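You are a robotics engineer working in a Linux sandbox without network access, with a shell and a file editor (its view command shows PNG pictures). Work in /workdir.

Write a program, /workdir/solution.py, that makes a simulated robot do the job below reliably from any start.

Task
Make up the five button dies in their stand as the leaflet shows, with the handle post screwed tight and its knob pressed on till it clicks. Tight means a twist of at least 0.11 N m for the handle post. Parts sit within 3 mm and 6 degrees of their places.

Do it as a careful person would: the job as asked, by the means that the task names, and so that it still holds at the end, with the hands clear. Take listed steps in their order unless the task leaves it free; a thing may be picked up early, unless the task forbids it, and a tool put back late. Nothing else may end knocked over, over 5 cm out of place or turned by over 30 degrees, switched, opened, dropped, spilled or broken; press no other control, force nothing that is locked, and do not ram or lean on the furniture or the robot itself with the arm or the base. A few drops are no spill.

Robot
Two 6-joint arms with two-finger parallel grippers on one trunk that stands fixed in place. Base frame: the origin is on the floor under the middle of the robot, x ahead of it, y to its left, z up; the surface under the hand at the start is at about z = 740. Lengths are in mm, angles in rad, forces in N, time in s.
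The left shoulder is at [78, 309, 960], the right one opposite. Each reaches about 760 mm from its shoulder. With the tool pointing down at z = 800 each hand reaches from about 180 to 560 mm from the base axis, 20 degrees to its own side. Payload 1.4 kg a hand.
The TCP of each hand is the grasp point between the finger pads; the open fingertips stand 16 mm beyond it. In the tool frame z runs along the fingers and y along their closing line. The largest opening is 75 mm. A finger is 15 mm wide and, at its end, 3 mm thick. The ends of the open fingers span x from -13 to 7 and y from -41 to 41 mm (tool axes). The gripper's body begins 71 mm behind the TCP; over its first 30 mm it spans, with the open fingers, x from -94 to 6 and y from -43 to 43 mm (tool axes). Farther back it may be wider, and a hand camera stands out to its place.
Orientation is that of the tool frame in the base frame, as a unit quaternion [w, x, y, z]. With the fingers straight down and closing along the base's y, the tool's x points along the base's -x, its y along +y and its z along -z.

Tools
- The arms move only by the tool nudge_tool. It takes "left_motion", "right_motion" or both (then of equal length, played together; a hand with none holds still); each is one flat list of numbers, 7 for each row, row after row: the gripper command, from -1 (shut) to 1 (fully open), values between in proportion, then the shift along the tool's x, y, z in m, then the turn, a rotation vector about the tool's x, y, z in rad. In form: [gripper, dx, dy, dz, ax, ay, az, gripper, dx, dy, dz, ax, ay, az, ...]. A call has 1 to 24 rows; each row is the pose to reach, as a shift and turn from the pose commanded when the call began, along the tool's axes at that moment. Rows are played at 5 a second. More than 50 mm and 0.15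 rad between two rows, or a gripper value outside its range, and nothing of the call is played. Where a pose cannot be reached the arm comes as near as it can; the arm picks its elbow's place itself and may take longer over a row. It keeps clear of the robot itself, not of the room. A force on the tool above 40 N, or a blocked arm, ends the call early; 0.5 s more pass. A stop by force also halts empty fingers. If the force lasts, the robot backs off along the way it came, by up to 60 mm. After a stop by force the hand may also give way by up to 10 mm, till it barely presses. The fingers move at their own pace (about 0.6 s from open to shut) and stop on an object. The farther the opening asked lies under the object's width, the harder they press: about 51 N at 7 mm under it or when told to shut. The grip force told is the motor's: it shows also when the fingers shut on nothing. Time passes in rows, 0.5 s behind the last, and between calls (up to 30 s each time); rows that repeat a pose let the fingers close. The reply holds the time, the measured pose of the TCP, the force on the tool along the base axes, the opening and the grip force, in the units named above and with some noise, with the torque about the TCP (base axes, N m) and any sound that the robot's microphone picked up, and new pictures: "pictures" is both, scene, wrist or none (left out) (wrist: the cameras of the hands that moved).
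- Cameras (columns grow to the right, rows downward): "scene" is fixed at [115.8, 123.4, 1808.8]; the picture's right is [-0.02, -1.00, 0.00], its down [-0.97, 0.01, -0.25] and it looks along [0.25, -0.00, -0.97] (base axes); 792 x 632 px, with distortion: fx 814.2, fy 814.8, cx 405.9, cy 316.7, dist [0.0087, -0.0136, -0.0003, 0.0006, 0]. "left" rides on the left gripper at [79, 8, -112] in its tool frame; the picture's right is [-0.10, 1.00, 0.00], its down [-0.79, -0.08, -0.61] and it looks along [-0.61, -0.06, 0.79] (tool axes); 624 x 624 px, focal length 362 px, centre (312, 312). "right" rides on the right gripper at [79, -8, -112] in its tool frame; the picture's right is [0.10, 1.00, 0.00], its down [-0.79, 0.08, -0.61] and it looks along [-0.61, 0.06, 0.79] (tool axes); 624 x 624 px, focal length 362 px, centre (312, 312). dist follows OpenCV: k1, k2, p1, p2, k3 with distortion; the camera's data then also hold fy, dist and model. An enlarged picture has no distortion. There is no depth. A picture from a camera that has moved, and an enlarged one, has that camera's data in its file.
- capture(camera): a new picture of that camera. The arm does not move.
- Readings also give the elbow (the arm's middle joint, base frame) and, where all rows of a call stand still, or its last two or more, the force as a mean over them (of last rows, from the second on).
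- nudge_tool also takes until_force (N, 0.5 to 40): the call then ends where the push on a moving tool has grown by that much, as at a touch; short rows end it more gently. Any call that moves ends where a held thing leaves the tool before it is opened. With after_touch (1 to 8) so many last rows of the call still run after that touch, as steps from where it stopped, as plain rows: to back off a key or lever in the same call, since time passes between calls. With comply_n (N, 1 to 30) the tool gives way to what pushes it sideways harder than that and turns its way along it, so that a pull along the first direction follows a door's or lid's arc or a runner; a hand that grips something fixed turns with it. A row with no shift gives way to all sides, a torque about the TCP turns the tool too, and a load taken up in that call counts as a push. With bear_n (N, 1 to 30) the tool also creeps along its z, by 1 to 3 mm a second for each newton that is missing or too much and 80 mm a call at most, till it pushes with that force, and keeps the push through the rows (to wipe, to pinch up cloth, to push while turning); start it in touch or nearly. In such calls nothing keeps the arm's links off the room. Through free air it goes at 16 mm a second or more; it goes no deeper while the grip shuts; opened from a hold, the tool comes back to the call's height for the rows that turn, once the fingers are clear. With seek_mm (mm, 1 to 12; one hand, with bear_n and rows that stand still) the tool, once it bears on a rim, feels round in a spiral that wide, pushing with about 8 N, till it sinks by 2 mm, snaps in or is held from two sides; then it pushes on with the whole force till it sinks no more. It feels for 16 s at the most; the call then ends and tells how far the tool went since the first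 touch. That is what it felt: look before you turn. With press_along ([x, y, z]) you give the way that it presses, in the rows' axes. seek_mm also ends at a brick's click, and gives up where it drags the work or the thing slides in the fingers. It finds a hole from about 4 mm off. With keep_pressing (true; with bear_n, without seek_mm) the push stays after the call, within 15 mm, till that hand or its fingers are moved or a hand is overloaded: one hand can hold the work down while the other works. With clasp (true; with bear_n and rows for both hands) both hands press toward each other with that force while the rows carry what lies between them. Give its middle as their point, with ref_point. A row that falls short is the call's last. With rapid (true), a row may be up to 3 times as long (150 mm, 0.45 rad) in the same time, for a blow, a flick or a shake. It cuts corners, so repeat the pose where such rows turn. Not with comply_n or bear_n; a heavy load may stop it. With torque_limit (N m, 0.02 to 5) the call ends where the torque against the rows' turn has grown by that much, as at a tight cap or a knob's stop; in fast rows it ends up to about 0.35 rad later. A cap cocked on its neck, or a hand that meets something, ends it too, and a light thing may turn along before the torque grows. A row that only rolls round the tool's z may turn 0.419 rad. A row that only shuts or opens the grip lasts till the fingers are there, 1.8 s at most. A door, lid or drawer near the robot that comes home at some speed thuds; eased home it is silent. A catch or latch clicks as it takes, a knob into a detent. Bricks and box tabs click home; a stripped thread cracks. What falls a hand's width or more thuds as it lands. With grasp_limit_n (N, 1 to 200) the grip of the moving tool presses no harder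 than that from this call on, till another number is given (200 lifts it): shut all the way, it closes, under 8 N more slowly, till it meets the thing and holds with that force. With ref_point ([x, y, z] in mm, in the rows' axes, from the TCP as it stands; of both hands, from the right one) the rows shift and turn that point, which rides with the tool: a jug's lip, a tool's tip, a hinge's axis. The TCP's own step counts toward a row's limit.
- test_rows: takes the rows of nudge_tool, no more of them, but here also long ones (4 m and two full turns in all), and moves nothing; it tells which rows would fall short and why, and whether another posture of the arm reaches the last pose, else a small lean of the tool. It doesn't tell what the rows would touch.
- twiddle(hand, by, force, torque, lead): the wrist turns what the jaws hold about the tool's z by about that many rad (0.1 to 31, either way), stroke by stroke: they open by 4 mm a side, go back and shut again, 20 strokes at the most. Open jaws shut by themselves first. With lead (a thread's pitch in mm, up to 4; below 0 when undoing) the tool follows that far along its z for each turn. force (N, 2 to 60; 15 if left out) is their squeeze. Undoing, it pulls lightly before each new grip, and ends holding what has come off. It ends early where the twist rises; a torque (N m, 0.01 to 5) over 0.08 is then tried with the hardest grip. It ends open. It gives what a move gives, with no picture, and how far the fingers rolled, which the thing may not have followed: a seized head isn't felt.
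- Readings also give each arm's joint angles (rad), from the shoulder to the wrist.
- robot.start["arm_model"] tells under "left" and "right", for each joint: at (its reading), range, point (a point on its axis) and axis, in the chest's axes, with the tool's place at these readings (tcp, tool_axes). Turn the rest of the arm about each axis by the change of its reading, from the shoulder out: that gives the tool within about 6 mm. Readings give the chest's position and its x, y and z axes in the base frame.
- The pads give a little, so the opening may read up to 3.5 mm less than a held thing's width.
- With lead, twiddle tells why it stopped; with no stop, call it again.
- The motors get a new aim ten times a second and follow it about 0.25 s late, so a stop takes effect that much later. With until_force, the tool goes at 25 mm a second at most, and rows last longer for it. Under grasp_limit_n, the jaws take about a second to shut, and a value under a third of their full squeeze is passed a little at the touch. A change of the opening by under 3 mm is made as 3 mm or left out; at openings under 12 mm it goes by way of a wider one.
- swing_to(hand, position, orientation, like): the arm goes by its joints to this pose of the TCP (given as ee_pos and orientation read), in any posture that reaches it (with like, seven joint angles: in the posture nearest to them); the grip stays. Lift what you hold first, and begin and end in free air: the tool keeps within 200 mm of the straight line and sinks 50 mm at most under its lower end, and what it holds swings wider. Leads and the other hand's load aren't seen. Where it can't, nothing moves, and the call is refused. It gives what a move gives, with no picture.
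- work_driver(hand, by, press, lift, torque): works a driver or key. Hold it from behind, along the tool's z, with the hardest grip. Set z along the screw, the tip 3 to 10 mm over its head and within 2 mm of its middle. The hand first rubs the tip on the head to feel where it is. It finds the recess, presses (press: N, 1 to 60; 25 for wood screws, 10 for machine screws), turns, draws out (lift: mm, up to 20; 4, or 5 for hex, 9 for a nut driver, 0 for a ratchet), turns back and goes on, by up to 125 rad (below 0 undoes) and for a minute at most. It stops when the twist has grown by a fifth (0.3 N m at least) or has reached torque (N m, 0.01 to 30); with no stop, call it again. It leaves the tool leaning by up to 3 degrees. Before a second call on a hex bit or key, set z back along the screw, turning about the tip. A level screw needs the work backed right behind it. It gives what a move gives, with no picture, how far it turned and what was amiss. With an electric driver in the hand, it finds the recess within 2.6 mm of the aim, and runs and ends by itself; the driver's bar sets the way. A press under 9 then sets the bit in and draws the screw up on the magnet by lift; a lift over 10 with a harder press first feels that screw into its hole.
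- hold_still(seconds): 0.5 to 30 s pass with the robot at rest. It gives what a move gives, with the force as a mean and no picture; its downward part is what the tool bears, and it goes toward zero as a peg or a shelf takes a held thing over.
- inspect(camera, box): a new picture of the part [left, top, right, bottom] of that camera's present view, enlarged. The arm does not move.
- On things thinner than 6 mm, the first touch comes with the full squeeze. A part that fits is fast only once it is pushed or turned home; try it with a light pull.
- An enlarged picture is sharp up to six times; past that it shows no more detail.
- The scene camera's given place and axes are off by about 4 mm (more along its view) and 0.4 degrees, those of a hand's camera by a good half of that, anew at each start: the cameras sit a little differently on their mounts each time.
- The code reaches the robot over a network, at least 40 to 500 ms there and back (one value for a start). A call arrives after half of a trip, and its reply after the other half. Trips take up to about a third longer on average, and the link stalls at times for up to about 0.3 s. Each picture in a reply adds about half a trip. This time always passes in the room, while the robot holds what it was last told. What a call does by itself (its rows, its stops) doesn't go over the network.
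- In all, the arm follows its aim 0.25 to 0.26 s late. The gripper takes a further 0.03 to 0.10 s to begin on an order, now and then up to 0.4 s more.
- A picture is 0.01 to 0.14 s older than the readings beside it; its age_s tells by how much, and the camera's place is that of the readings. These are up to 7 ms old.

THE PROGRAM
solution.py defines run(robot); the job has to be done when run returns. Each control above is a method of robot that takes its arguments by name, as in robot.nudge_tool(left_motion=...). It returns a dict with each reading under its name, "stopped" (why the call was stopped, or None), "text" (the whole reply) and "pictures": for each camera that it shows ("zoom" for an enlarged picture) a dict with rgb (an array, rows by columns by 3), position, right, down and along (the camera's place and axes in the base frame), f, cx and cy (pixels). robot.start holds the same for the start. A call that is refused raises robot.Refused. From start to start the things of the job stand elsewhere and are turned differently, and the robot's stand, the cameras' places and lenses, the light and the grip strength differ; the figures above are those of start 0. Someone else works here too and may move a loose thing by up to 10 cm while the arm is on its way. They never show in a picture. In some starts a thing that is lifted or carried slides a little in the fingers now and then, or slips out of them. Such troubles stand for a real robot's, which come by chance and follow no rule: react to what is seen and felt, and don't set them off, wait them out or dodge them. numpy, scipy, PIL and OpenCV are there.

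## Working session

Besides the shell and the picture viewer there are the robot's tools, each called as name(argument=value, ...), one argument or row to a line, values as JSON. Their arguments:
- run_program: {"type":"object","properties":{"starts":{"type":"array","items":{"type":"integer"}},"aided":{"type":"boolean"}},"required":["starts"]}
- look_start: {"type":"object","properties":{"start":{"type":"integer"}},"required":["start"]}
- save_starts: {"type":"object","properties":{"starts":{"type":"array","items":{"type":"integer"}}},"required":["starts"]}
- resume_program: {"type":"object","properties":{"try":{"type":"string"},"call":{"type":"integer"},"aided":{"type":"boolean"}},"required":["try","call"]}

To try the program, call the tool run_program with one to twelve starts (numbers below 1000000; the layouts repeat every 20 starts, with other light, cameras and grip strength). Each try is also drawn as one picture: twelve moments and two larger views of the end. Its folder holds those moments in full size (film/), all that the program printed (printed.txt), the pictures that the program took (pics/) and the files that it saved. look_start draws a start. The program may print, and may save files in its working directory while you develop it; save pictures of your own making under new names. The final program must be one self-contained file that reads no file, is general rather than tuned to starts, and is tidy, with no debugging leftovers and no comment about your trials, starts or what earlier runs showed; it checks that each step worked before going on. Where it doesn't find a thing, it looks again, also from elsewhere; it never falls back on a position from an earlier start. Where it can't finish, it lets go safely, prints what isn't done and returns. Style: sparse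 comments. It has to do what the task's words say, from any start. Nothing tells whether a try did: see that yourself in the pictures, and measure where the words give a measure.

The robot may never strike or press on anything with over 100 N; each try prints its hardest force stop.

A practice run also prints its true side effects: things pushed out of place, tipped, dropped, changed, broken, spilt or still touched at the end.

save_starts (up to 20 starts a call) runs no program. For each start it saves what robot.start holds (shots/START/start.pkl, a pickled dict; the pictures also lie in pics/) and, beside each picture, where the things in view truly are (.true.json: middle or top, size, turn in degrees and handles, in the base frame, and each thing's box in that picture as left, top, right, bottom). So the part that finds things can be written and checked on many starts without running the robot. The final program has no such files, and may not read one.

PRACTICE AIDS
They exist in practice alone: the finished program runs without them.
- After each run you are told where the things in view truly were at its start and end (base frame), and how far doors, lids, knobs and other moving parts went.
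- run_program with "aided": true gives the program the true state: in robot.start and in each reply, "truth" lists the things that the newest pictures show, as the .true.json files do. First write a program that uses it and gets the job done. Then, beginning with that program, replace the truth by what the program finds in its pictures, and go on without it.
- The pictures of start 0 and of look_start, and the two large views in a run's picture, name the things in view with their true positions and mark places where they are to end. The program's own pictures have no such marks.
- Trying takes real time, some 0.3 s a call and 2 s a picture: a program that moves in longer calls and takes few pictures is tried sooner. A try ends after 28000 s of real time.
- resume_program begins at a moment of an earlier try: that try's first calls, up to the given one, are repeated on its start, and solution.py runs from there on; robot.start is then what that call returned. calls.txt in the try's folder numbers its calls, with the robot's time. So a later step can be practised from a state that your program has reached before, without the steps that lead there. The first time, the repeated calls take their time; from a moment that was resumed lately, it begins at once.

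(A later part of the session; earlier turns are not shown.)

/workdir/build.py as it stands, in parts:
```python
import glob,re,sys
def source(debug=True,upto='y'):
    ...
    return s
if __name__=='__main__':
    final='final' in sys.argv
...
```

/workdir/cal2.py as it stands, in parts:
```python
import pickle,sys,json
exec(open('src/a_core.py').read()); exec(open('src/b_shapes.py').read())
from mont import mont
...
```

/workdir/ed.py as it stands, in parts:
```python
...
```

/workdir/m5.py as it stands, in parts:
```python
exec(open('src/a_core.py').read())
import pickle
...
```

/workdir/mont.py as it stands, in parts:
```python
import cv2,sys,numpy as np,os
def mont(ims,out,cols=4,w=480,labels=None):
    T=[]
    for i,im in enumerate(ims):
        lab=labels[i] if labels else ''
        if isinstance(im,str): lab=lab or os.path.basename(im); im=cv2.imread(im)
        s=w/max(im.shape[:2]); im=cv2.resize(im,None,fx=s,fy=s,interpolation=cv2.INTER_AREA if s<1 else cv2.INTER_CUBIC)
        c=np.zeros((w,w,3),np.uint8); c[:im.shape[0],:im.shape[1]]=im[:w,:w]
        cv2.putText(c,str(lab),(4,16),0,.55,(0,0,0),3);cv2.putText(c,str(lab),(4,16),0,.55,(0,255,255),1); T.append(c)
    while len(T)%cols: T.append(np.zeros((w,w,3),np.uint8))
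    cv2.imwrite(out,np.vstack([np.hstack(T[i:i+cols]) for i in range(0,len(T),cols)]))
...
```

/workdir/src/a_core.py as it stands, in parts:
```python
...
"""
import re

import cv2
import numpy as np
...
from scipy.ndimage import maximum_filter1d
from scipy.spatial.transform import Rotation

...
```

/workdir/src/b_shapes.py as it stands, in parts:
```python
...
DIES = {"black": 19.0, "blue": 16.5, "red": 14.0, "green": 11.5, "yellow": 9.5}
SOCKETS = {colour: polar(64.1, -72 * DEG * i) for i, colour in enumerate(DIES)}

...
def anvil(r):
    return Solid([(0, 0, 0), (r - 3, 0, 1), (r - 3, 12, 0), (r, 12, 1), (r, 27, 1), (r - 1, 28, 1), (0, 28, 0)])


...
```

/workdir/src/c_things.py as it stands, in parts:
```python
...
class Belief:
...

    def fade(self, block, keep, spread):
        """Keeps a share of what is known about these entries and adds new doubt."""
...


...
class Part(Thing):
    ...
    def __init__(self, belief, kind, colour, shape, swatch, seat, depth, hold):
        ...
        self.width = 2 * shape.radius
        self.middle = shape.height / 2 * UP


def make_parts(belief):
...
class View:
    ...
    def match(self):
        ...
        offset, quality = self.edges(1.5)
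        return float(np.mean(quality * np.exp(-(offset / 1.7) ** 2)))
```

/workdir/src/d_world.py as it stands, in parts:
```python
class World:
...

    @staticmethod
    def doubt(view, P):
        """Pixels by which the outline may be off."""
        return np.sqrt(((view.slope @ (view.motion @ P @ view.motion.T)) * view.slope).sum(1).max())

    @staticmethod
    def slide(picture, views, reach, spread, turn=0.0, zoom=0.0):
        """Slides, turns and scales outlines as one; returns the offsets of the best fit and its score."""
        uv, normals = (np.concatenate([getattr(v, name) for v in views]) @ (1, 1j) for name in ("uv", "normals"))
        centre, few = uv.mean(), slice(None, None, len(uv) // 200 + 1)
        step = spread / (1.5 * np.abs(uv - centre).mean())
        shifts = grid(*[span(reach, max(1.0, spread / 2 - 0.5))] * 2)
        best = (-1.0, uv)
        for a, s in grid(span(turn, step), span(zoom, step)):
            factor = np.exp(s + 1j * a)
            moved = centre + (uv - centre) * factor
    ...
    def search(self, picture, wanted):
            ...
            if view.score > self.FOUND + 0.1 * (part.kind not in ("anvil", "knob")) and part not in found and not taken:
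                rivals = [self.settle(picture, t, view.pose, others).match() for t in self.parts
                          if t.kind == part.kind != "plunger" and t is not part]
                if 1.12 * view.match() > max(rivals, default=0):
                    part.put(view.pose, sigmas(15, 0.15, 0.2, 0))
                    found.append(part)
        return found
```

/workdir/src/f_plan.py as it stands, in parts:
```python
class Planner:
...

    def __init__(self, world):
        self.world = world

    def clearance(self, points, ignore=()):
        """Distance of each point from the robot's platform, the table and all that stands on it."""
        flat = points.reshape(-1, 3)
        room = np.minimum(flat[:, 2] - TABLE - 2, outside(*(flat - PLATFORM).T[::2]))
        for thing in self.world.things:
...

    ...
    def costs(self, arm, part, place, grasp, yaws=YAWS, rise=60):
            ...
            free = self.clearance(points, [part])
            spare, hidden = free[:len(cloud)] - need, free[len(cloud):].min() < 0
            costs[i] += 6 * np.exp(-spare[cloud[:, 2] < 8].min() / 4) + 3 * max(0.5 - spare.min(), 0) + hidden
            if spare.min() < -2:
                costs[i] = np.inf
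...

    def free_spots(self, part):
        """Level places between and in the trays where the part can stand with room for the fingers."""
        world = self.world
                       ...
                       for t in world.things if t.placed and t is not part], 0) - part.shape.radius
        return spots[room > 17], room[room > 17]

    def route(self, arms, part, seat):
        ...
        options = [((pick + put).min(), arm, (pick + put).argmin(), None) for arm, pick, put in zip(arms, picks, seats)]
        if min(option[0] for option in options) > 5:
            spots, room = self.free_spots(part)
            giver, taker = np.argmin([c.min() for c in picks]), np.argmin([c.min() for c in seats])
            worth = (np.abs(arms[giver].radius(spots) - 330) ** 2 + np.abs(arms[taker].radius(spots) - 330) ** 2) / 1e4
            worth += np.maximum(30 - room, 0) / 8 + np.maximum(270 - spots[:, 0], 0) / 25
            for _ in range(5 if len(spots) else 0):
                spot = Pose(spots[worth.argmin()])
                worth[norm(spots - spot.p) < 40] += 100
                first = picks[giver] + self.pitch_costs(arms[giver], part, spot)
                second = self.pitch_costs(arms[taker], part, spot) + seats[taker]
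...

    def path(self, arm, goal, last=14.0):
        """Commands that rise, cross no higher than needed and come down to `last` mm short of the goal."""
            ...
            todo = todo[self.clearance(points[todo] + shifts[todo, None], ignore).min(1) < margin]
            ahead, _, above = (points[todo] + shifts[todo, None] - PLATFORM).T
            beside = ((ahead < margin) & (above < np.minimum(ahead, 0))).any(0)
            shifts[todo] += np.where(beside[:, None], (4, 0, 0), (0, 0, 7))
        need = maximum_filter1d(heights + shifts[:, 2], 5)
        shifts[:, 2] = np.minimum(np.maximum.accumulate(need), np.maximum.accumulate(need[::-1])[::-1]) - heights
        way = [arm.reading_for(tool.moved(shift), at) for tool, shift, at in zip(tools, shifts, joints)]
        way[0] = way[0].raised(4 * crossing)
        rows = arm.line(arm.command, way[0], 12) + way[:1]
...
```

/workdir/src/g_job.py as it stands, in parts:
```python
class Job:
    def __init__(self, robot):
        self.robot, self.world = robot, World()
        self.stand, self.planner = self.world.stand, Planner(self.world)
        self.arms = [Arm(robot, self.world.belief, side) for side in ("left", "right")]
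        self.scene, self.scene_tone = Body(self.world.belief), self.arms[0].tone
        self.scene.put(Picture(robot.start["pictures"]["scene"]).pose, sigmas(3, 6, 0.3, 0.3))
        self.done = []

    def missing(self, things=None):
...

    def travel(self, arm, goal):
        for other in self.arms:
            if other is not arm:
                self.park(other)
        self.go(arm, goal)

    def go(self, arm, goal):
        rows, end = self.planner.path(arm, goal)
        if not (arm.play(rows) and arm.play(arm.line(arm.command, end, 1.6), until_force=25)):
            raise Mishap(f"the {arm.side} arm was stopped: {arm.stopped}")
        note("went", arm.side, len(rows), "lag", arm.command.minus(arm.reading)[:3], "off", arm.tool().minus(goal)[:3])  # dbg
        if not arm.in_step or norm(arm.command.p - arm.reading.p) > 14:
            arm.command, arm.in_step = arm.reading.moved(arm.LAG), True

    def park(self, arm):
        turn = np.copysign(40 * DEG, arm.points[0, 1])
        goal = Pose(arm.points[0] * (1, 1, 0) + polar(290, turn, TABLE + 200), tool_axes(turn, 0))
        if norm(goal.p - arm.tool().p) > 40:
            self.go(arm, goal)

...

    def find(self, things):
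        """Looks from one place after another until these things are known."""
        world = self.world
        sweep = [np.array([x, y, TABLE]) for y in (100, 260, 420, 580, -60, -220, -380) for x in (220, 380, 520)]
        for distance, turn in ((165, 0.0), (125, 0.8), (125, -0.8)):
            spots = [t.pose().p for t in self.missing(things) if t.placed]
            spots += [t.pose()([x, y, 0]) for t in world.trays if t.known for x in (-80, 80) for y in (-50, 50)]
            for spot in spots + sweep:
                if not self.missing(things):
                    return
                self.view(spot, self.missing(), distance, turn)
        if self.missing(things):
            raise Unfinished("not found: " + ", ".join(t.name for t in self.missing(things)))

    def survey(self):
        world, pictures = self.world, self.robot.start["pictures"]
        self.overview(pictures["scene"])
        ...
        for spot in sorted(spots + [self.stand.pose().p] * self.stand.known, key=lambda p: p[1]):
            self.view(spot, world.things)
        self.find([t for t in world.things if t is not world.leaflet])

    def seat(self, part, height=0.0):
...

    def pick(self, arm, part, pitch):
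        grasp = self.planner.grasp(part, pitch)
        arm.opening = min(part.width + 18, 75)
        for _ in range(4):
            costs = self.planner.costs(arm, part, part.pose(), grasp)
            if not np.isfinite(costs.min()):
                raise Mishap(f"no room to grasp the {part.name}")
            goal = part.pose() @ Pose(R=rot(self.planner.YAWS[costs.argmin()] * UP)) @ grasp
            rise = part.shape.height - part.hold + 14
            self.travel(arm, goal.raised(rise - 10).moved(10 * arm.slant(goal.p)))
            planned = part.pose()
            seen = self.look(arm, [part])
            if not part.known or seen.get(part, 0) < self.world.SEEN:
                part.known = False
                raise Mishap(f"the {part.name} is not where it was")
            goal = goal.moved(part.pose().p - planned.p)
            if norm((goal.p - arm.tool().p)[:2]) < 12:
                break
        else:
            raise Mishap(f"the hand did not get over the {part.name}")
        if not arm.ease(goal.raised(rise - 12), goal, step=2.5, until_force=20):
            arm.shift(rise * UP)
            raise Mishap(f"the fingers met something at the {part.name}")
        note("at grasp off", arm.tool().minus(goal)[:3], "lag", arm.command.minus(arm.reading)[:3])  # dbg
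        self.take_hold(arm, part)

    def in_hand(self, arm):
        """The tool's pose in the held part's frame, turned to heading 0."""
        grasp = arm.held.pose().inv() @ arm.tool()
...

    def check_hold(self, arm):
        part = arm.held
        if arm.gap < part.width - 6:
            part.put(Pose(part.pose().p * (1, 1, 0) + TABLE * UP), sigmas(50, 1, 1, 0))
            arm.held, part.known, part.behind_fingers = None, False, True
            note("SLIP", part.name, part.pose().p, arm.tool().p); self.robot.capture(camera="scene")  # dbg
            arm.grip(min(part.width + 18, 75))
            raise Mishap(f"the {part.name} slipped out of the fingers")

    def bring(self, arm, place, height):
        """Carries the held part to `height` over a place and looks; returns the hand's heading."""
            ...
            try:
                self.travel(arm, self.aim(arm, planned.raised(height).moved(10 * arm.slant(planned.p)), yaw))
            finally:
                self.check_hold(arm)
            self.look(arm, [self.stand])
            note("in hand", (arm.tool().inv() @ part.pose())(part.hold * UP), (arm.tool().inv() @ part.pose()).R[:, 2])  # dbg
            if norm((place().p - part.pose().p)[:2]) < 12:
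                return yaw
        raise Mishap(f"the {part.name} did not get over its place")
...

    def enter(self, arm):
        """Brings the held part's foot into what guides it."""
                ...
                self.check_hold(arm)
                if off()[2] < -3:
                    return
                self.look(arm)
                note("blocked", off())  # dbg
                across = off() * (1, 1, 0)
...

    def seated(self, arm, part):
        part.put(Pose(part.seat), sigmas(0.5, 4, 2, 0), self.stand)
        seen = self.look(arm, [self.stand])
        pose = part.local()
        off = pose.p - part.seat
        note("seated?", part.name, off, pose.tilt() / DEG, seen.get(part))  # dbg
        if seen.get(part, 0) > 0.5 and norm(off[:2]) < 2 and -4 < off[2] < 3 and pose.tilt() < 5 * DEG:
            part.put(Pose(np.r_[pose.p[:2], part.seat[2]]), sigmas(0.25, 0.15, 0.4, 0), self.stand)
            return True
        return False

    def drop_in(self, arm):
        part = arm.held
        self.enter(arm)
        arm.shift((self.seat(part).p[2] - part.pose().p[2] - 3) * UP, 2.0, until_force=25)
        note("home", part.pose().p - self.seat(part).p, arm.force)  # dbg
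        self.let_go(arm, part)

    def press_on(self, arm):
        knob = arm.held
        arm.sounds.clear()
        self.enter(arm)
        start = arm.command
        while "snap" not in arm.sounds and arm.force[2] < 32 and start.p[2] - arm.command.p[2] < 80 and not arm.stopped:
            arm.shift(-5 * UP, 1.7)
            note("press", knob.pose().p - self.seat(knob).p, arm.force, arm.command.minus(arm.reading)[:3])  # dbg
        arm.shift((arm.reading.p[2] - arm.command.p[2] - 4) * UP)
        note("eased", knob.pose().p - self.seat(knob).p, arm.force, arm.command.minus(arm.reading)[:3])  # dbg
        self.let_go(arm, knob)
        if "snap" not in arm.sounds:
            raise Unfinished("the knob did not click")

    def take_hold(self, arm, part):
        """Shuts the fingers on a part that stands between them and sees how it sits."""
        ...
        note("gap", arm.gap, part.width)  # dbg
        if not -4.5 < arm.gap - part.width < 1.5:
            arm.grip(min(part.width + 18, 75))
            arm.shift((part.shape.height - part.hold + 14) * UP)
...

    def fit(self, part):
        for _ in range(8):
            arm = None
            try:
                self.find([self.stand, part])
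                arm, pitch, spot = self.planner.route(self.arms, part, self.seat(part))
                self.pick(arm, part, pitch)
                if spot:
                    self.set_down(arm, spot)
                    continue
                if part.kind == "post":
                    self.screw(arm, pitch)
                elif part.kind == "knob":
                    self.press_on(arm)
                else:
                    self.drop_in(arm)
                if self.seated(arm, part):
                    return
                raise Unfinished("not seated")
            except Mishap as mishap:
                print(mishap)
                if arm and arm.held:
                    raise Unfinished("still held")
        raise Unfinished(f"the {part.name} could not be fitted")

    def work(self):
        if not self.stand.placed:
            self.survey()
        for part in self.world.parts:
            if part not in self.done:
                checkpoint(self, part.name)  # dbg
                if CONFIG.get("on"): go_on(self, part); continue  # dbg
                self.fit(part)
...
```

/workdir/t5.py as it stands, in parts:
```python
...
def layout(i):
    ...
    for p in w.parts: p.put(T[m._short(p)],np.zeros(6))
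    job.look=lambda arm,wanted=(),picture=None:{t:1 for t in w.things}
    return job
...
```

View /workdir/v/a.png

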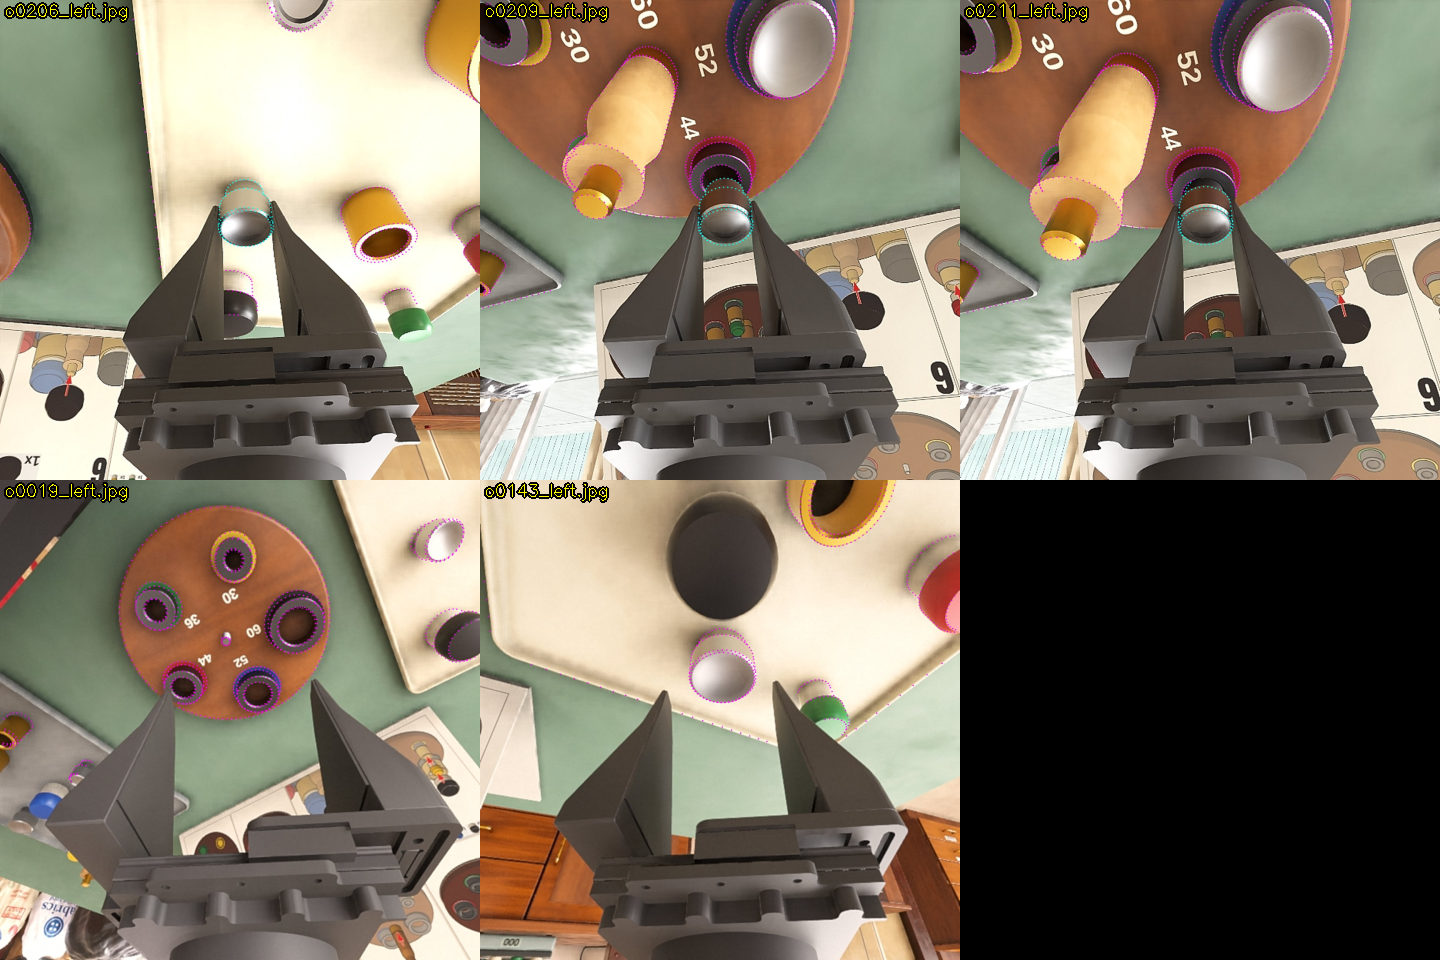

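```bash
cd /workdir && cp -r src /tmp/src_020 && python3 - <<'E'
from ed import *
# ---- planner
sub('f_plan.py','''    def __init__(self, world):
        self.world = world
''','''    def __init__(self, world, shoulder):
        self.world, self.shoulder, self.shunned = world, shoulder, []

    def from_robot(self, points):
        """Distance of each point from the robot's platform and shoulders."""
        x, y, z = np.moveaxis(points, -1, 0)
        return np.minimum(outside(x - PLATFORM[0] - 3, z - PLATFORM[2]),
                          np.hypot(x - self.shoulder[0], np.abs(y) - self.shoulder[1]) - 62)
''',
'''"""Distance of each point from the robot's platform, the table and all that stands on it."""''','''"""Distance of each point from the robot, the table and all that stands on it."""''',
'outside(*(flat - PLATFORM).T[::2]))','self.from_robot(flat))',
'''            spare, hidden = free[:len(cloud)] - need, free[len(cloud):].min() < 0
            costs[i] += 6 * np.exp(-spare[cloud[:, 2] < 8].min() / 4) + 3 * max(0.5 - spare.min(), 0) + hidden
''','''            spare = free[:len(cloud)] - need
            costs[i] += 6 * np.exp(-spare[cloud[:, 2] < 8].min() / 4) + 3 * max(0.5 - spare.min(), 0)
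            costs[i] += (free[len(cloud):].min() < 0) * (1 + (self.from_robot(points[len(cloud):]).min() < 0))
            costs[i] += sum(2.5 * (norm(d[:2]) < 40 and norm(d[3:]) < 0.3)
                            for d in (pose.minus(tools[i]) for who, pose in self.shunned if who is arm))
''',
'''    def free_spots(self, part):''','''    def stand_off(self, arm, pose, target):
        """How far the hand must stay out for its camera to see the target past the platform."""
        eye, edge = pose(arm.camera.local().p), PLATFORM[0] + 6
        share = (eye[2] - PLATFORM[2]) / (eye[2] - target[2])
        passing = eye[0] + share * (max(target[0], edge) - eye[0])
        return np.array([np.clip((edge - passing) / (1 - share), 0, 55), 0, 0])

    def free_spots(self, part, arms):''',
'''        """Level places between and in the trays where the part can stand with room for the fingers."""''','''        """Yields level places among the trays with room for the fingers, the handiest for these arms first."""''',
'''        return spots[room > 17], room[room > 17]
''','''        worth = sum((arm.radius(spots) - 330) ** 2 for arm in arms) / 1e4 + np.where(room > 17, 0, np.inf)
        worth += np.maximum(30 - room, 0) / 8 + np.maximum(270 - spots[:, 0], 0) / 25
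        while np.isfinite(worth.min()):
            yield Pose(spots[worth.argmin()])
            worth[norm(spots - spots[worth.argmin()]) < 40] = np.inf
''',
'''            spots, room = self.free_spots(part)
''','',
'''            worth = (np.abs(arms[giver].radius(spots) - 330) ** 2 + np.abs(arms[taker].radius(spots) - 330) ** 2) / 1e4
            worth += np.maximum(30 - room, 0) / 8 + np.maximum(270 - spots[:, 0], 0) / 25
            for _ in range(5 if len(spots) else 0):
                spot = Pose(spots[worth.argmin()])
                worth[norm(spots - spot.p) < 40] += 100
''','''            for spot in islice(self.free_spots(part, (arms[giver], arms[taker])), 5):
''',
'''            ahead, _, above = (points[todo] + shifts[todo, None] - PLATFORM).T
            beside = ((ahead < margin) & (above < np.minimum(ahead, 0))).any(0)
            shifts[todo] += np.where(beside[:, None], (4, 0, 0), (0, 0, 7))
''','''            beside = self.from_robot(points[todo] + shifts[todo, None] + margin * UP).min(1) < margin
            outward = polar(4, arm.azimuth(points[todo, 0]) / 2)
            shifts[todo] += np.where(beside[:, None], outward, 7 * UP)
''',
'''        way = [arm.reading_for(tool.moved(shift), at) for tool, shift, at in zip(tools, shifts, joints)]
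''','''        way = self.within_reach(arm, [tool.moved(shift) for tool, shift in zip(tools, shifts)])
''',
'''    def path(self, arm, goal, last=14.0):''','''    @staticmethod
    def within_reach(arm, tools):
        """Commands for a row of tool poses, leaning outward where the wrist would be at its end."""
        leans = np.zeros(len(tools))
        for _ in range(8):
            leaning = [tool.moved(np.r_[0, 0, 0, polar(lean, arm.azimuth(tool.p) - np.pi / 2)])
                       for tool, lean in zip(tools, leans)]
            joints, room = arm.solve(leaning)
            if room.min() > 0.04:
                break
            leans += 0.06 * (room <= 0.04)
            leans = np.maximum(leans, maximum_filter1d(leans, 3) - 0.06)
        return [arm.reading_for(tool, q) for tool, q in zip(leaning, joints)]

    def path(self, arm, goal, last=14.0):''')
sub('a_core.py','import re\n','import re\nfrom itertools import islice\n','from scipy.spatial','from scipy.optimize import linear_sum_assignment\nfrom scipy.spatial')
# ---- world
sub('c_things.py','''    def fade(self, block, keep, spread):''','''    def copy(self):
        return self.x.copy(), self.P.copy()

    def fade(self, block, keep, spread):''',
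'''        self.middle = shape.height / 2 * UP
''','''        self.middle = shape.height / 2 * UP
        self.votes, self.entered = np.zeros(len(DIES)), False
''')
sub('d_world.py','''                rivals = [self.settle(picture, t, view.pose, others).match() for t in self.parts
                          if t.kind == part.kind != "plunger" and t is not part]
                if 1.12 * view.match() > max(rivals, default=0):
                    part.put(view.pose, sigmas(15, 0.15, 0.2, 0))
                    found.append(part)
        return found
''','''                part.put(view.pose, sigmas(15, 0.15, 0.2, 0))
                part.votes = np.zeros(len(DIES))
                found.append(part)
        return found

    def sizes(self, kind):
        return [part for part in self.parts if part.kind == kind]

    def vote(self, view):
        """Anvils and sleeves differ in nothing but size, so each size is tried on them in several pictures."""
        part = view.thing
        if part in self.sizes("anvil") + self.sizes("sleeve") and not part.parent and view.share > 0.7:
            others = [(t, pose) for t, pose in self.poses() if t is not part]
            if part.votes.max() < 4:
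                part.votes += [self.settle(view.picture, t, view.pose, others).match() for t in self.sizes(part.kind)]

    def rename(self):
        """Deals out the names of the loose anvils and sleeves by their votes."""
        for kind in ("anvil", "sleeve"):
            loose = [i for i, part in enumerate(self.sizes(kind)) if not part.parent and part.behind_fingers]
            parts = [self.sizes(kind)[i] for i in loose]
            votes = np.reshape([part.votes[loose] * part.known for part in parts], (len(parts),) * 2)
            states = [{key: vars(part)[key] for key in ("block", "base", "placed", "known", "votes")} for part in parts]
            for old, new in zip(*linear_sum_assignment(votes + 0.01 * np.eye(len(parts)), maximize=True)):
                if old != new: note("rename", parts[old].name, parts[new].name, states[old]["votes"])  # dbg
                vars(parts[new]).update(states[old])
''')
E
python3 - <<'E'
import re
from ed import *
G='g_job.py'
sub(G,'''        self.stand, self.planner = self.world.stand, Planner(self.world)
        self.arms = [Arm(robot, self.world.belief, side) for side in ("left", "right")]
''','''        self.arms = [Arm(robot, self.world.belief, side) for side in ("left", "right")]
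        self.stand, self.planner = self.world.stand, Planner(self.world, self.arms[0].points[0])
''','        self.done = []\n','        self.done, self.goal = [], None\n')
method(G,'look','''
    def look(self, arm):
        """Corrects the belief by a picture and searches it for missing things; returns how well each thing fits."""
        world, belief, picture = self.world, self.world.belief, arm.picture()
        for part in world.parts:
            if part.parent is None:
                part.loosen(sigmas(0.1, 0, 0, 0))
        before = arm.tool()  # dbg
        prior = belief.copy()
        for _ in range(2):
            belief.x, belief.P = (a.copy() for a in prior)
            things = [t for t, _ in world.poses() if t is not world.leaflet]
            views = world.align(picture, arm.camera, [t for t in things if t.behind_fingers or t is arm.held])
            gone = [v.thing for v in views if v.thing.parent is None and v.thing is not arm.held and v.absent()]
            for thing in gone:
                thing.known = False
                note("lost", thing.name)  # dbg
            if not gone:
                break
        views = [self.slid(arm, v) if v.thing.parent is arm else v for v in views if v.thing.known]
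        found = world.search(picture, [t for t in self.missing() if t is not world.leaflet])
        views += world.align(picture, arm.camera, found, together=False)
        for thing in found:
            thing.loosen(sigmas(1.5, 0, 0, 0))
        show(arm.side, picture, views, arm.tool().minus(before), found)  # dbg
        for view in views:
            world.vote(view)
        world.rename()
        return {view.thing: view.match() for view in views}

    def slid(self, arm, view):
        """Tests whether the held part has slid in the fingers; returns the view that fits better."""
        belief, prior = self.world.belief, self.world.belief.copy()
        view.thing.loosen(np.array([4, 0.2, 4, 0.01, 0.12, 0.01]))
        for other in self.world.align(view.picture, arm.camera, [view.thing], together=False):
            if other.match() > view.match() + 0.12:
                note("SLID", view.match(), other.match(), other.pose.minus(view.pose))  # dbg
                return other
        belief.x, belief.P = prior
        return view
''')
sub('c_things.py','''        return float(np.mean(quality * np.exp(-(offset / 1.7) ** 2)))
''','''        return float(np.mean(quality * np.exp(-(offset / 1.7) ** 2)))

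    def absent(self):
        """Whether the picture shows clearly that the thing is not there."""
        if self.thing.name == "stand":
            return self.share > 0.15 and self.scale > 0.9 and self.match() < 0.45
        return self.share > 0.5 and self.scale > 0.9 and self.match() < 0.3
''')
method(G,'travel','''
    def travel(self, arm, goal):
        for other in self.arms:
            if other is not arm:
                self.park(other)
        self.goal = arm, goal
        self.go(arm, goal)
''')
method(G,'go','''
    def go(self, arm, goal):
        rows, end = self.planner.path(arm, goal)
        arrived = arm.play(rows) and arm.play(arm.line(arm.command, end, 1.6), until_force=25)
        self.check_hold(arm)
        if not arrived:
            reason = arm.stopped
            arm.shift(15 * UP)
            raise Mishap(f"the {arm.side} arm was stopped: {reason}")
        note("went", arm.side, len(rows), "lag", arm.command.minus(arm.reading)[:3], "off", arm.tool().minus(goal)[:3])  # dbg
        if not arm.in_step or norm(arm.command.p - arm.reading.p) > 14:
            arm.command, arm.in_step = arm.reading.moved(arm.LAG), True
''')
method(G,'view','''
    def view(self, point, distance=165, turn=0.0):
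        """Looks at a point with the nearer hand that can; returns that arm or None."""
        for arm in sorted(self.arms, key=lambda a: a.radius(point)):
            goal = self.planner.viewpoint(arm, point, distance, turn)
            if goal:
                arm.opening = 75
                try:
                    self.travel(arm, goal)
                except Mishap as mishap:
                    print(mishap)
                return arm
''')
method(G,'find','''
    def find(self, things):
        """Looks from one place after another until these things are known."""
        world = self.world
        sweep = [np.array([x, y, TABLE]) for y in (100, 260, 420, 580, -60, -220, -380) for x in (220, 380, 520)]
        for distance, turn in ((165, 0.0), (125, 0.8), (125, -0.8)):
            spots = [t.pose().p for t in self.missing(things) if t.placed]
            rest = [t.pose()([x, y, 0]) for t in world.trays if t.known for x in (-80, 80) for y in (-50, 50)] + sweep
            for spot in spots + (sorted(rest, key=lambda p: norm(p - spots[0])) if spots else rest):
                if not self.missing(things):
                    return
                if arm := self.view(spot, distance, turn):
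                    self.look(arm)
        if self.missing(things):
            raise Unfinished("not found: " + ", ".join(t.name for t in self.missing(things)))
''')
sub(G,'''            self.view(spot, world.things)
        self.find([t for t in world.things if t is not world.leaflet])
''','''            if arm := self.view(spot):
                self.look(arm)
        self.find([self.stand] + world.parts)
''')
method(G,'pick','''
    def pick(self, arm, part, pitch):
        planner, grasp = self.planner, self.planner.grasp(part, pitch)
        arm.opening, rise = min(part.width + 18, 75), part.shape.height - part.hold + 14
        for _ in range(4):
            costs = planner.costs(arm, part, part.pose(), grasp)
            if not np.isfinite(costs.min()):
                raise Mishap(f"no room to grasp the {part.name}")
            yaw = planner.YAWS[costs.argmin()]
            turned = Pose(R=rot(yaw * UP)) @ grasp
            over = (part.pose() @ turned).raised(rise - 10).moved(10 * arm.slant(part.pose().p))
            aside = planner.stand_off(arm, over, part.pose().p + (-part.shape.radius, 0, part.hold))
            self.travel(arm, over.moved(aside).raised(min(aside[0], 10)))
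            if self.look(arm).get(part, 0) < self.world.SEEN or not part.known:
                part.known = False
                raise Mishap(f"the {part.name} is not where it was")
            goal = part.pose() @ turned
            still_free = planner.costs(arm, part, part.pose(), grasp, [yaw])[0] < costs.min() + 3
            if still_free and norm((goal.p + aside - arm.tool().p)[:2]) < 12:
                break
        else:
            raise Mishap(f"the hand did not get over the {part.name}")
        if not arm.ease(goal.raised(rise - (8 if aside.any() else 12)), goal, step=2.5, until_force=20):
            arm.shift(rise * UP)
            raise Mishap(f"the fingers met something at the {part.name}")
        note("at grasp off", arm.tool().minus(goal)[:3], "lag", arm.command.minus(arm.reading)[:3], aside[0])  # dbg
        self.take_hold(arm, part)
''')
method(G,'check_hold','''
    def check_hold(self, arm):
        part = arm.held
        if part and arm.gap < 0.55 * part.width:
            part.put(Pose(part.pose().p * (1, 1, 0) + TABLE * UP), sigmas(50, 1, 1, 0))
            arm.held, part.known, part.behind_fingers = None, False, True
            note("SLIP", part.name, part.pose().p, arm.tool().p); self.robot.capture(camera="scene")  # dbg
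            arm.shift(25 * UP)
            raise Mishap(f"the {part.name} slipped out of the fingers")
''')
sub(G,'''            try:
                self.travel(arm, self.aim(arm, planned.raised(height).moved(10 * arm.slant(planned.p)), yaw))
            finally:
                self.check_hold(arm)
            self.look(arm, [self.stand])
''','''            self.travel(arm, self.aim(arm, planned.raised(height).moved(10 * arm.slant(planned.p)), yaw))
            self.look(arm)
            if not self.stand.known:
                raise Mishap("the stand is not where it was")
''','''            if norm((place().p - part.pose().p)[:2]) < 12:
                return yaw''','''            still_free = self.planner.costs(arm, part, place(), grasp, [yaw])[0] < costs.min() + 3
            if still_free and norm((place().p - part.pose().p)[:2]) < 12:
                return yaw''',
'''                if off()[2] < -3:
                    return
''','''                if off()[2] < -3:
                    part.entered = part.kind in ("post", "knob")
                    return
''',
'''    def enter(self, arm):''','''    def put_aside(self, arm):
        """Frees the hand after a mishap."""
        part = arm.held
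        if part.entered:
            return self.let_go(arm, part)
        for spot in islice(self.planner.free_spots(part, [arm]), 12):
            try:
                return self.set_down(arm, spot)
            except Mishap as mishap:
                print(mishap)
            if not arm.held:
                return
        self.lower(arm, part.pose().p[2] - self.world.floor(part.pose().p[None])[0])
        self.let_go(arm, part)

    def enter(self, arm):''',
'''        if not -4.5 < arm.gap - part.width < 1.5:
''','''        if not -3.5 < arm.gap - part.width < 1.5:
            if part.kind in ("anvil", "sleeve"):
                part.votes += [3 * (abs(arm.gap + 1.2 - t.width) < 1) for t in self.world.sizes(part.kind)]
                self.world.rename()
''')
method(G,'seated','''
    def seated(self, arm, part):
        """Whether the part sits in its place, seen from where the hand is and, in doubt, from elsewhere."""
        for turn in (None, 0.8, -0.8):
            if turn:
                arm = self.view(self.seat(part).p, 110, turn) or arm
            part.put(Pose(part.seat), sigmas(2, 8, 5, 0) if turn else sigmas(0.5, 4, 2, 0), self.stand)
            fit, pose = self.look(arm).get(part, 0), part.local()
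            off = pose.p - part.seat
            note("seated?", part.name, off, pose.tilt() / DEG, fit)  # dbg
            if fit > 0.5 and norm(off[:2]) < 2 and -4 < off[2] < 3.5 and pose.tilt() < 5 * DEG:
                part.put(Pose(np.r_[pose.p[:2], part.seat[2]]), sigmas(0.25, 0.15, 0.4, 0), self.stand)
                return True
        if fit < 0.5:
            part.attach(None)
            part.known = part.entered = False
        return False
''')
method(G,'press_on','''
    def press_on(self, arm):
        knob = arm.held
        arm.sounds.clear()
        if not knob.entered:
            self.enter(arm)
        start = arm.command
        while "snap" not in arm.sounds and arm.force[2] < 35 and start.p[2] - arm.command.p[2] < 90 and not arm.stopped:
            arm.shift(-5 * UP, 1.7)
            note("press", knob.pose().p - self.seat(knob).p, arm.force, arm.command.minus(arm.reading)[:3])  # dbg
        arm.shift((arm.reading.p[2] - arm.command.p[2] - 4) * UP)
        self.let_go(arm, knob)
        if "snap" not in arm.sounds:
            raise Mishap("the knob did not click")
''')
sub(G,'''        self.enter(arm)
        arm.shift(-5 * UP, 1.5)
''','''        if not post.entered:
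            self.enter(arm)
            arm.shift(-5 * UP, 1.5)
''')
method(G,'fit','''
    def fit(self, part):
        self.planner.shunned = []
        for _ in range(14):
            self.goal = None
            try:
                self.find([self.stand, part])
                arm, pitch, spot = self.planner.route(self.arms, part, self.seat(part))
                self.pick(arm, part, pitch)
                if spot:
                    self.set_down(arm, spot)
                    continue
                if part.kind == "post":
                    self.screw(arm, pitch)
                elif part.kind == "knob":
                    self.press_on(arm)
                else:
                    self.drop_in(arm)
                if self.seated(arm, part):
                    return
                print(f"the {part.name} does not sit right")
            except (Mishap, self.robot.Refused) as mishap:
                print(mishap)
                self.planner.shunned += [self.goal] if self.goal else []
                self.free_hands()
        raise Unfinished(f"the {part.name} could not be fitted")

    def free_hands(self):
        for arm in self.arms:
            if arm.held:
                self.put_aside(arm)
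''')
sub('f_plan.py','''        if min(option[0] for option in options) > 5:''','''        if min(option[0] for option in options) > 5 and not part.entered:''')
E
sed -i 's/job.look=lambda arm,wanted=(),picture=None:/job.look=lambda arm:/' t5.py
(python3 t5.py "range(0,10)" > /tmp/a.txt 2>&1 & python3 t5.py "range(10,20)" > /tmp/b.txt 2>&1; wait); cat /tmp/a.txt /tmp/b.txt | cut -c1-200
```

```text
0 [375. 142.] sim 892 cpu 39 post:r10*(4) stroke 3.6 a1:r10*(4) p1:r10*(4) p4:r10*(4) knob:r10*(4)
1 [365.  30.] sim 770 cpu 19 stroke 3.6
2 [341. 228.] sim 783 cpu 29 post:r10*(4) stroke 3.6 a1:r20(4) s2:l20(4) p4:r10*(4) knob:r10*(4)
3 [278. 159.] sim 788 cpu 37 post:r10*(4) stroke 3.6 a1:l29(8) a4:l-10(4) s0:r-10*(7) s1:l-10*(9) s1:l0(5) s4:l-10(4) p1:l0(4) knob:r-10*(5)
4 [373. 104.] sim 844 cpu 31 post:r10*(4) stroke 3.6 a3:r10*(4) s2:r10*(5) knob:r20(4)
5 [339. 171.] sim 734 cpu 27 post:r10*(4) stroke 3.6 a1:r20(4) s0:l10(4) p4:r10*(4) knob:l20(4)
6 [425. 116.] sim 886 cpu 34 post:r10*(4) stroke 3.6 a1:r20(5) s0:r10*(4) p1:r20(4) p4:r10*(4) knob:r10*(4)
7 [439.  61.] sim 961 cpu 39 post:r10*(5) stroke 3.6 a1:r10*(5) s0:r20(5) s2:r10*(6) p1:r10*(4) knob:r10*(5)
8 [348. 165.] sim 877 cpu 40 post:r10*(4) stroke 3.6 a1:r10*(4) s2:r10*(4) p1:r10*(4) knob:r10*(4)
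9 [321. 194.] sim 948 cpu 49 post:r10*(4) stroke 3.6 a1:r10*(6) a4:l-10(4) s0:r-10*(6) s1:l-10*(5) s4:r-10*(6) p4:r10*(4) knob:r-20*(6)
10 [429. 112.] sim 894 cpu 35 post:r10*(4) stroke 3.6 a1:r20(4) s2:r10*(5) p1:r20(4) p4:r10*(5) knob:r10*(4)
11 [400. 178.] sim 815 cpu 32 post:r10*(4) stroke 3.6 a1:r10*(4) s2:r10*(4) p1:l29(5) knob:r10*(4)
12 [462.  67.] sim 923 cpu 36 post:r10*(6) stroke 3.6 a3:r10*(6) a4:l20(4) s2:r20*(6) s4:r29(5) p4:r29(5) knob:r10*(6)
13 [419.  72.] sim 963 cpu 34 post:r10*(6) stroke 3.6 a1:r10*(5) s0:r20(4) s2:r20*(6) p1:r10*(4) knob:r10*(5)
14 [474.  79.] sim 920 cpu 33 post:r29*(7) stroke 3.6 a0:l20(4) a1:r29(7) a3:r20(4) s0:r10*(6) s0:l20(4) s1:l20(5) s2:r20(4) s4:l20(4) p0:l20(4) p1:r29(6) p4:r20*(5) knob:r10*(6)
15 [283. 197.] sim 773 cpu 35 post:r10*(4) stroke 3.6 a1:l29(8) a4:l-10(4) s0:r-10*(6) s1:l-20(8) s4:l-10(4) p1:l20(4) knob:r-10*(5)
16 [453.  36.] sim 858 cpu 37 post:r20*(7) stroke 3.6 a0:l20(4) a3:r10*(5) s0:r29(6) s1:l20(4) s4:l29(6) p0:l29(5) p4:r10*(6) knob:r20(5)
17 [354.  43.] sim 769 cpu 22 stroke 3.6 s0:r-10(4) knob:r10(4)
18 [296. 193.] sim 787 cpu 33 post:r10*(4) stroke 3.6 a1:r10*(4) p4:r10*(4)
19 [293. 144.] sim 786 cpu 29 post:r10*(4) stroke 3.6 a1:r10*(4) a4:l0(4) s0:l20(5) p1:r20(4) p4:r20(4) knob:r20(4)
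```

```bash
cd /workdir && python3 - <<'E'
from ed import *
G='g_job.py'
method(G,'fit','''
    def advance(self, part):
        """Takes the part one step on; True once it sits in its place."""
        self.find([self.stand])
        fell_at_seat = part.placed and not part.known and norm((part.pose().p - self.seat(part).p)[:2]) < 20
        if fell_at_seat and self.seated(None, part) and part.kind not in FASTENED:
            return True
        self.find([part])
        arm, pitch, spot = self.planner.route(self.arms, part, self.seat(part))
        self.pick(arm, part, pitch)
        if spot:
            self.set_down(arm, spot)
            return False
        if part.kind == "post":
            self.screw(arm, pitch)
        elif part.kind == "knob":
            self.press_on(arm)
        else:
            self.drop_in(arm)
        return self.seated(arm, part)

    def fit(self, part):
        self.planner.shunned = []
        for _ in range(14):
            self.goal = None
            try:
                if self.advance(part):
                    return
            except (Mishap, self.robot.Refused) as mishap:
                print(mishap)
                self.planner.shunned += [self.goal] if self.goal else []
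                self.free_hands()
        raise Unfinished(f"the {part.name} could not be fitted")
''')
method(G,'seated','''
    def seated(self, arm, part):
        """Whether the part sits in its place, seen by this arm where it is and, in doubt, from elsewhere."""
        fit = 0
        for turn, doubt in ((None, sigmas(0.5, 4, 2, 0)), (0.8, sigmas(2, 8, 5, 0)), (-0.8, sigmas(2, 8, 5, 0))):
            arm = self.view(self.seat(part, part.middle[2]).p, 90, turn) if turn else arm
            if arm:
                part.put(Pose(part.seat), doubt, self.stand)
                fit, pose = self.look(arm).get(part, 0), part.local()
                off = pose.p - part.seat
                note("seated?", part.name, off, pose.tilt() / DEG, fit)  # dbg
                if fit > 0.5 and norm(off[:2]) < 2 and -4 < off[2] < 3.5 and pose.tilt() < 5 * DEG:
                    part.put(Pose(np.r_[pose.p[:2], part.seat[2]]), sigmas(0.25, 0.15, 0.4, 0), self.stand)
                    return True
        if fit < 0.5 and not part.entered:
            part.attach(None)
            part.known = False
        return False
''')
sub(G,'part.kind in ("post", "knob")','part.kind in FASTENED','part.kind in ("anvil", "sleeve")','part.kind in SIZED')
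sub('d_world.py','part in self.sizes("anvil") + self.sizes("sleeve") and','part in self.parts and part.kind in SIZED and','for kind in ("anvil", "sleeve"):','for kind in SIZED:')
sub('b_shapes.py','''SOCKETS = {''','''SIZED, FASTENED = ("anvil", "sleeve"), ("post", "knob")
SOCKETS = {''')
E
python3 t5.py "[9]" | cut -c1-200; cat > /tmp/q.py <<'E'
import sys; sys.path.insert(0,'/workdir')
import pickle,numpy as np,replay,time
m=replay.load(); m.show=lambda tag,p,views,d=None,found=():print(m._S['n'],' '.join('%s%s:%.0f' % ('+' if v.thing in found else '', m._short(v.thing), 100 * v.match()) for v in views),'%.1f'%time.process_time()); m.note=lambda *a:print(*a) if a[0]!='went' else 0
S=pickle.load(open('/workdir/runs/020_start12/start.pkl','rb'))
F=replay.Fake('/workdir/runs/020_start12',0,30); r=m._Robot(F); job=m.Job(r)
job.overview(S['pictures']['scene'])
for arm in job.arms:
    p=arm.picture(S['pictures'][arm.side]); p.blocked[:]=0; job.world.align(p,arm.camera,[arm.fingers],together=False)
for n in range(1,30):
    l=F.calls[n]; arm=job.arms['right_motion' in l[3]]
    if l[3].get('pictures'): F.n=n-1; m._S['n']=n-1; job.look(arm)
    else: arm.take(l[4])
E
python3 /tmp/q.py; python3 build.py on=1
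```

```text
9 [321. 194.] sim 948 cpu 49 post:r10*(4) stroke 3.6 a1:r10*(6) a4:l-10(4) s0:r-10*(6) s1:l-10*(5) s4:r-10*(6) p4:r10*(4) knob:r-20*(6)
0 stand:80 leaflet:39 tray:90 tray:84 8.1
5 stand:80 tray:74 +knob:91 +s2:85 +p1:79 +s4:76 +post:77 +s0:62 +a4:58 +a1:60 12.8
8 stand:87 tray:73 post:80 a1:62 a4:50 s2:86 p1:74 +p4:80 15.4
15 stand:83 a1:68 a4:37 p1:84 18.0
rename green anvil yellow anvil [0. 0. 0. 0. 0.]
rename yellow anvil green anvil [0.34 0.56 0.94 1.75 1.49]
18 stand:91 tray:88 +s3:80 +s1:58 +a0:77 +p3:73 +a2:68 +p2:71 +a4:37 20.6
21 tray:84 a0:71 a2:64 s3:79 p2:72 p3:77 +p0:78 21.8
24 stand:81 tray:68 a0:74 a2:71 a4:38 s1:78 s3:75 p0:79 p2:77 22.5
lost yellow anvil
27 tray:85 a0:72 a2:72 s1:82 s3:83 p0:71 p2:75 p3:69 +a4:59 24.2
1675 lines
```

```bash
cd /workdir && cat >> /tmp/q.py <<'E'
from mont import mont
mont(IMS,'/workdir/v/a.png',4,360)
E
python3 - <<'E'
s=open('/tmp/q.py').read()
s=s.replace("S=pickle.load","""import cv2
IMS=[]
def show(tag,p,views,d=None,found=()):
    for v in views:
        if v.thing.name=='yellow anvil' and m._S['n']>15:
            c=v.uv.mean(0).astype(int)-30; im=cv2.resize(np.pad(p.rgb,((30,30),(30,30),(0,0)))[c[1]+30:c[1]+90,c[0]+30:c[0]+90,::-1].astype(np.uint8),None,fx=6,fy=6,interpolation=cv2.INTER_CUBIC)
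            for u in v.uv: cv2.circle(im,tuple(((u-c+.5)*6).astype(int).tolist()),2,(255,0,255),-1)
            IMS.append(im); print(v.pose.p,v.scale)
m.show=show
S=pickle.load""",1)
open('/tmp/q2.py','w').write(s)
E
python3 /tmp/q2.py
```

```text
rename green anvil yellow anvil [0. 0. 0. 0. 0.]
rename yellow anvil green anvil [0.34 0.56 0.94 1.75 1.49]
[352.48 293.54 743.99] 1.5771157685743902
[354.39 294.4  743.99] 1.4512051418130794
lost yellow anvil
[351.23 296.61 744.  ] 1.601188665062548
```

View /workdir/v/a.png

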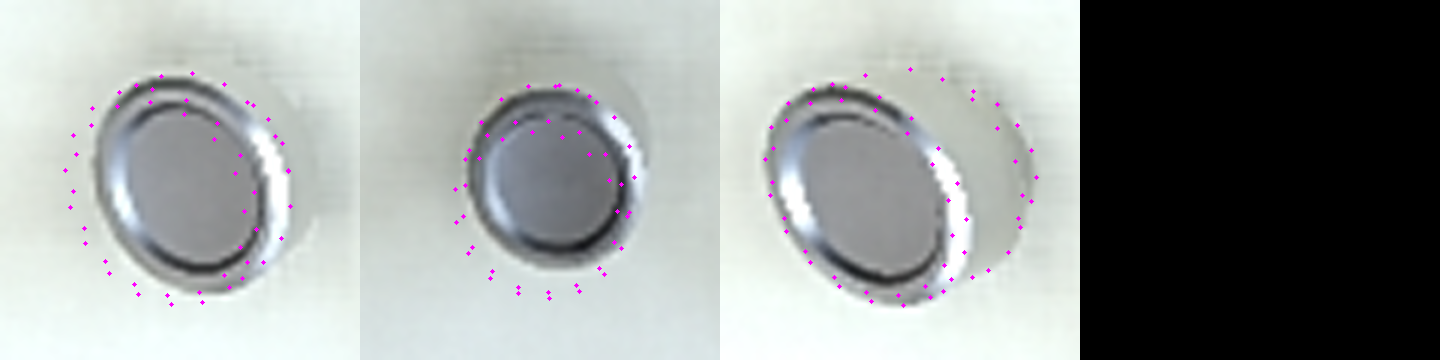

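```bash
cd /workdir && cat > /tmp/q.py <<'E'
import sys; sys.path.insert(0,'/workdir')
import pickle,numpy as np,replay,glob
from PIL import Image
m=replay.load(); acc={}
ds=np.arange(-1,6.1,.5)
for st in (11,13,16,17,19,3):
    run='/workdir/runs/020_start%d'%st; F=replay.Fake(run,0,999)
    for l in pickle.load(open(run+'/log.pkl','rb')):
        if l[0]!='look' or l[2] not in('left','right'): continue
        vs=[v for v in l[4] if 'anvil' in v[0] and v[3]>.6 and v[4]>.9 and np.linalg.norm(v[1]-l[3][0])<190]
        if not vs or l[1]%2: continue
        d=dict(F.calls[l[1]][4]['pictures'][l[2]],rgb=np.array(Image.open(F.files[l[1]]).convert('RGB'))); P=m.Picture(d); P.pose=m.Pose(*l[3])
        gx,gy=P.gradients(0.8)
        for name,p,R,_,_ in vs:
            r=m.DIES[name.split()[0]]; T=m.Pose(p,R); row=[]
            for dd in ds:
                uv=P.project(T(m.ring(r-dd,28,48))); t=m.unit(np.roll(uv,-1,0)-np.roll(uv,1,0)); i=P.index(uv)
                a=m.norm(gx[i]*t[:,1:]-gy[i]*t[:,:1]); row.append(np.mean(a*a/(a*a+.07**2)))
            acc.setdefault(r,[]).append(row)
print(ds)
for r,v in sorted(acc.items()): print(r,len(v),np.mean(v,0))
E
python3 /tmp/q.py
```

```text
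[-1.  -0.5  0.   0.5  1.   1.5  2.   2.5  3.   3.5  4.   4.5  5.   5.5  6. ]
9.5 13 [0.54 0.74 0.87 0.85 0.93 0.8  0.89 0.75 0.64 0.59 0.46 0.33 0.25 0.23 0.21]
11.5 11 [0.57 0.71 0.79 0.85 0.92 0.81 0.84 0.72 0.58 0.56 0.53 0.46 0.36 0.3  0.23]
14.0 14 [0.5  0.7  0.84 0.87 0.94 0.88 0.7  0.46 0.33 0.27 0.25 0.26 0.29 0.26 0.23]
16.5 23 [0.5  0.7  0.85 0.84 0.91 0.85 0.6  0.3  0.19 0.18 0.18 0.14 0.11 0.11 0.12]
19.0 18 [0.6  0.78 0.84 0.85 0.93 0.85 0.61 0.35 0.23 0.19 0.17 0.16 0.16 0.13 0.11]
```

```bash
cd /workdir && python3 - <<'E'
from ed import *
sub('b_shapes.py','''    return Solid([(0, 0, 0), (r - 3, 0, 1), (r - 3, 12, 0), (r, 12, 1), (r, 27, 1), (r - 1, 28, 1), (0, 28, 0)])''',
'''    return Solid([(0, 0, 0), (r - 3, 0, 1), (r - 3, 12, 0), (r, 12, 1), (r, 27, 1), (r - 1, 28, 1),
                  (r - 2.1, 28, r < 12), (0, 28, 0)])''')
E
python3 /tmp/q2.py; python3 build.py on=1; rm -rf runs/01[5-8]_*/pics
```

```text
[352.71 293.37 743.99] 1.576146741675923
[354.14 294.54 743.99] 1.4516810016450756
[353.46 295.1  743.96] 1.5923353452444262
1676 lines
```

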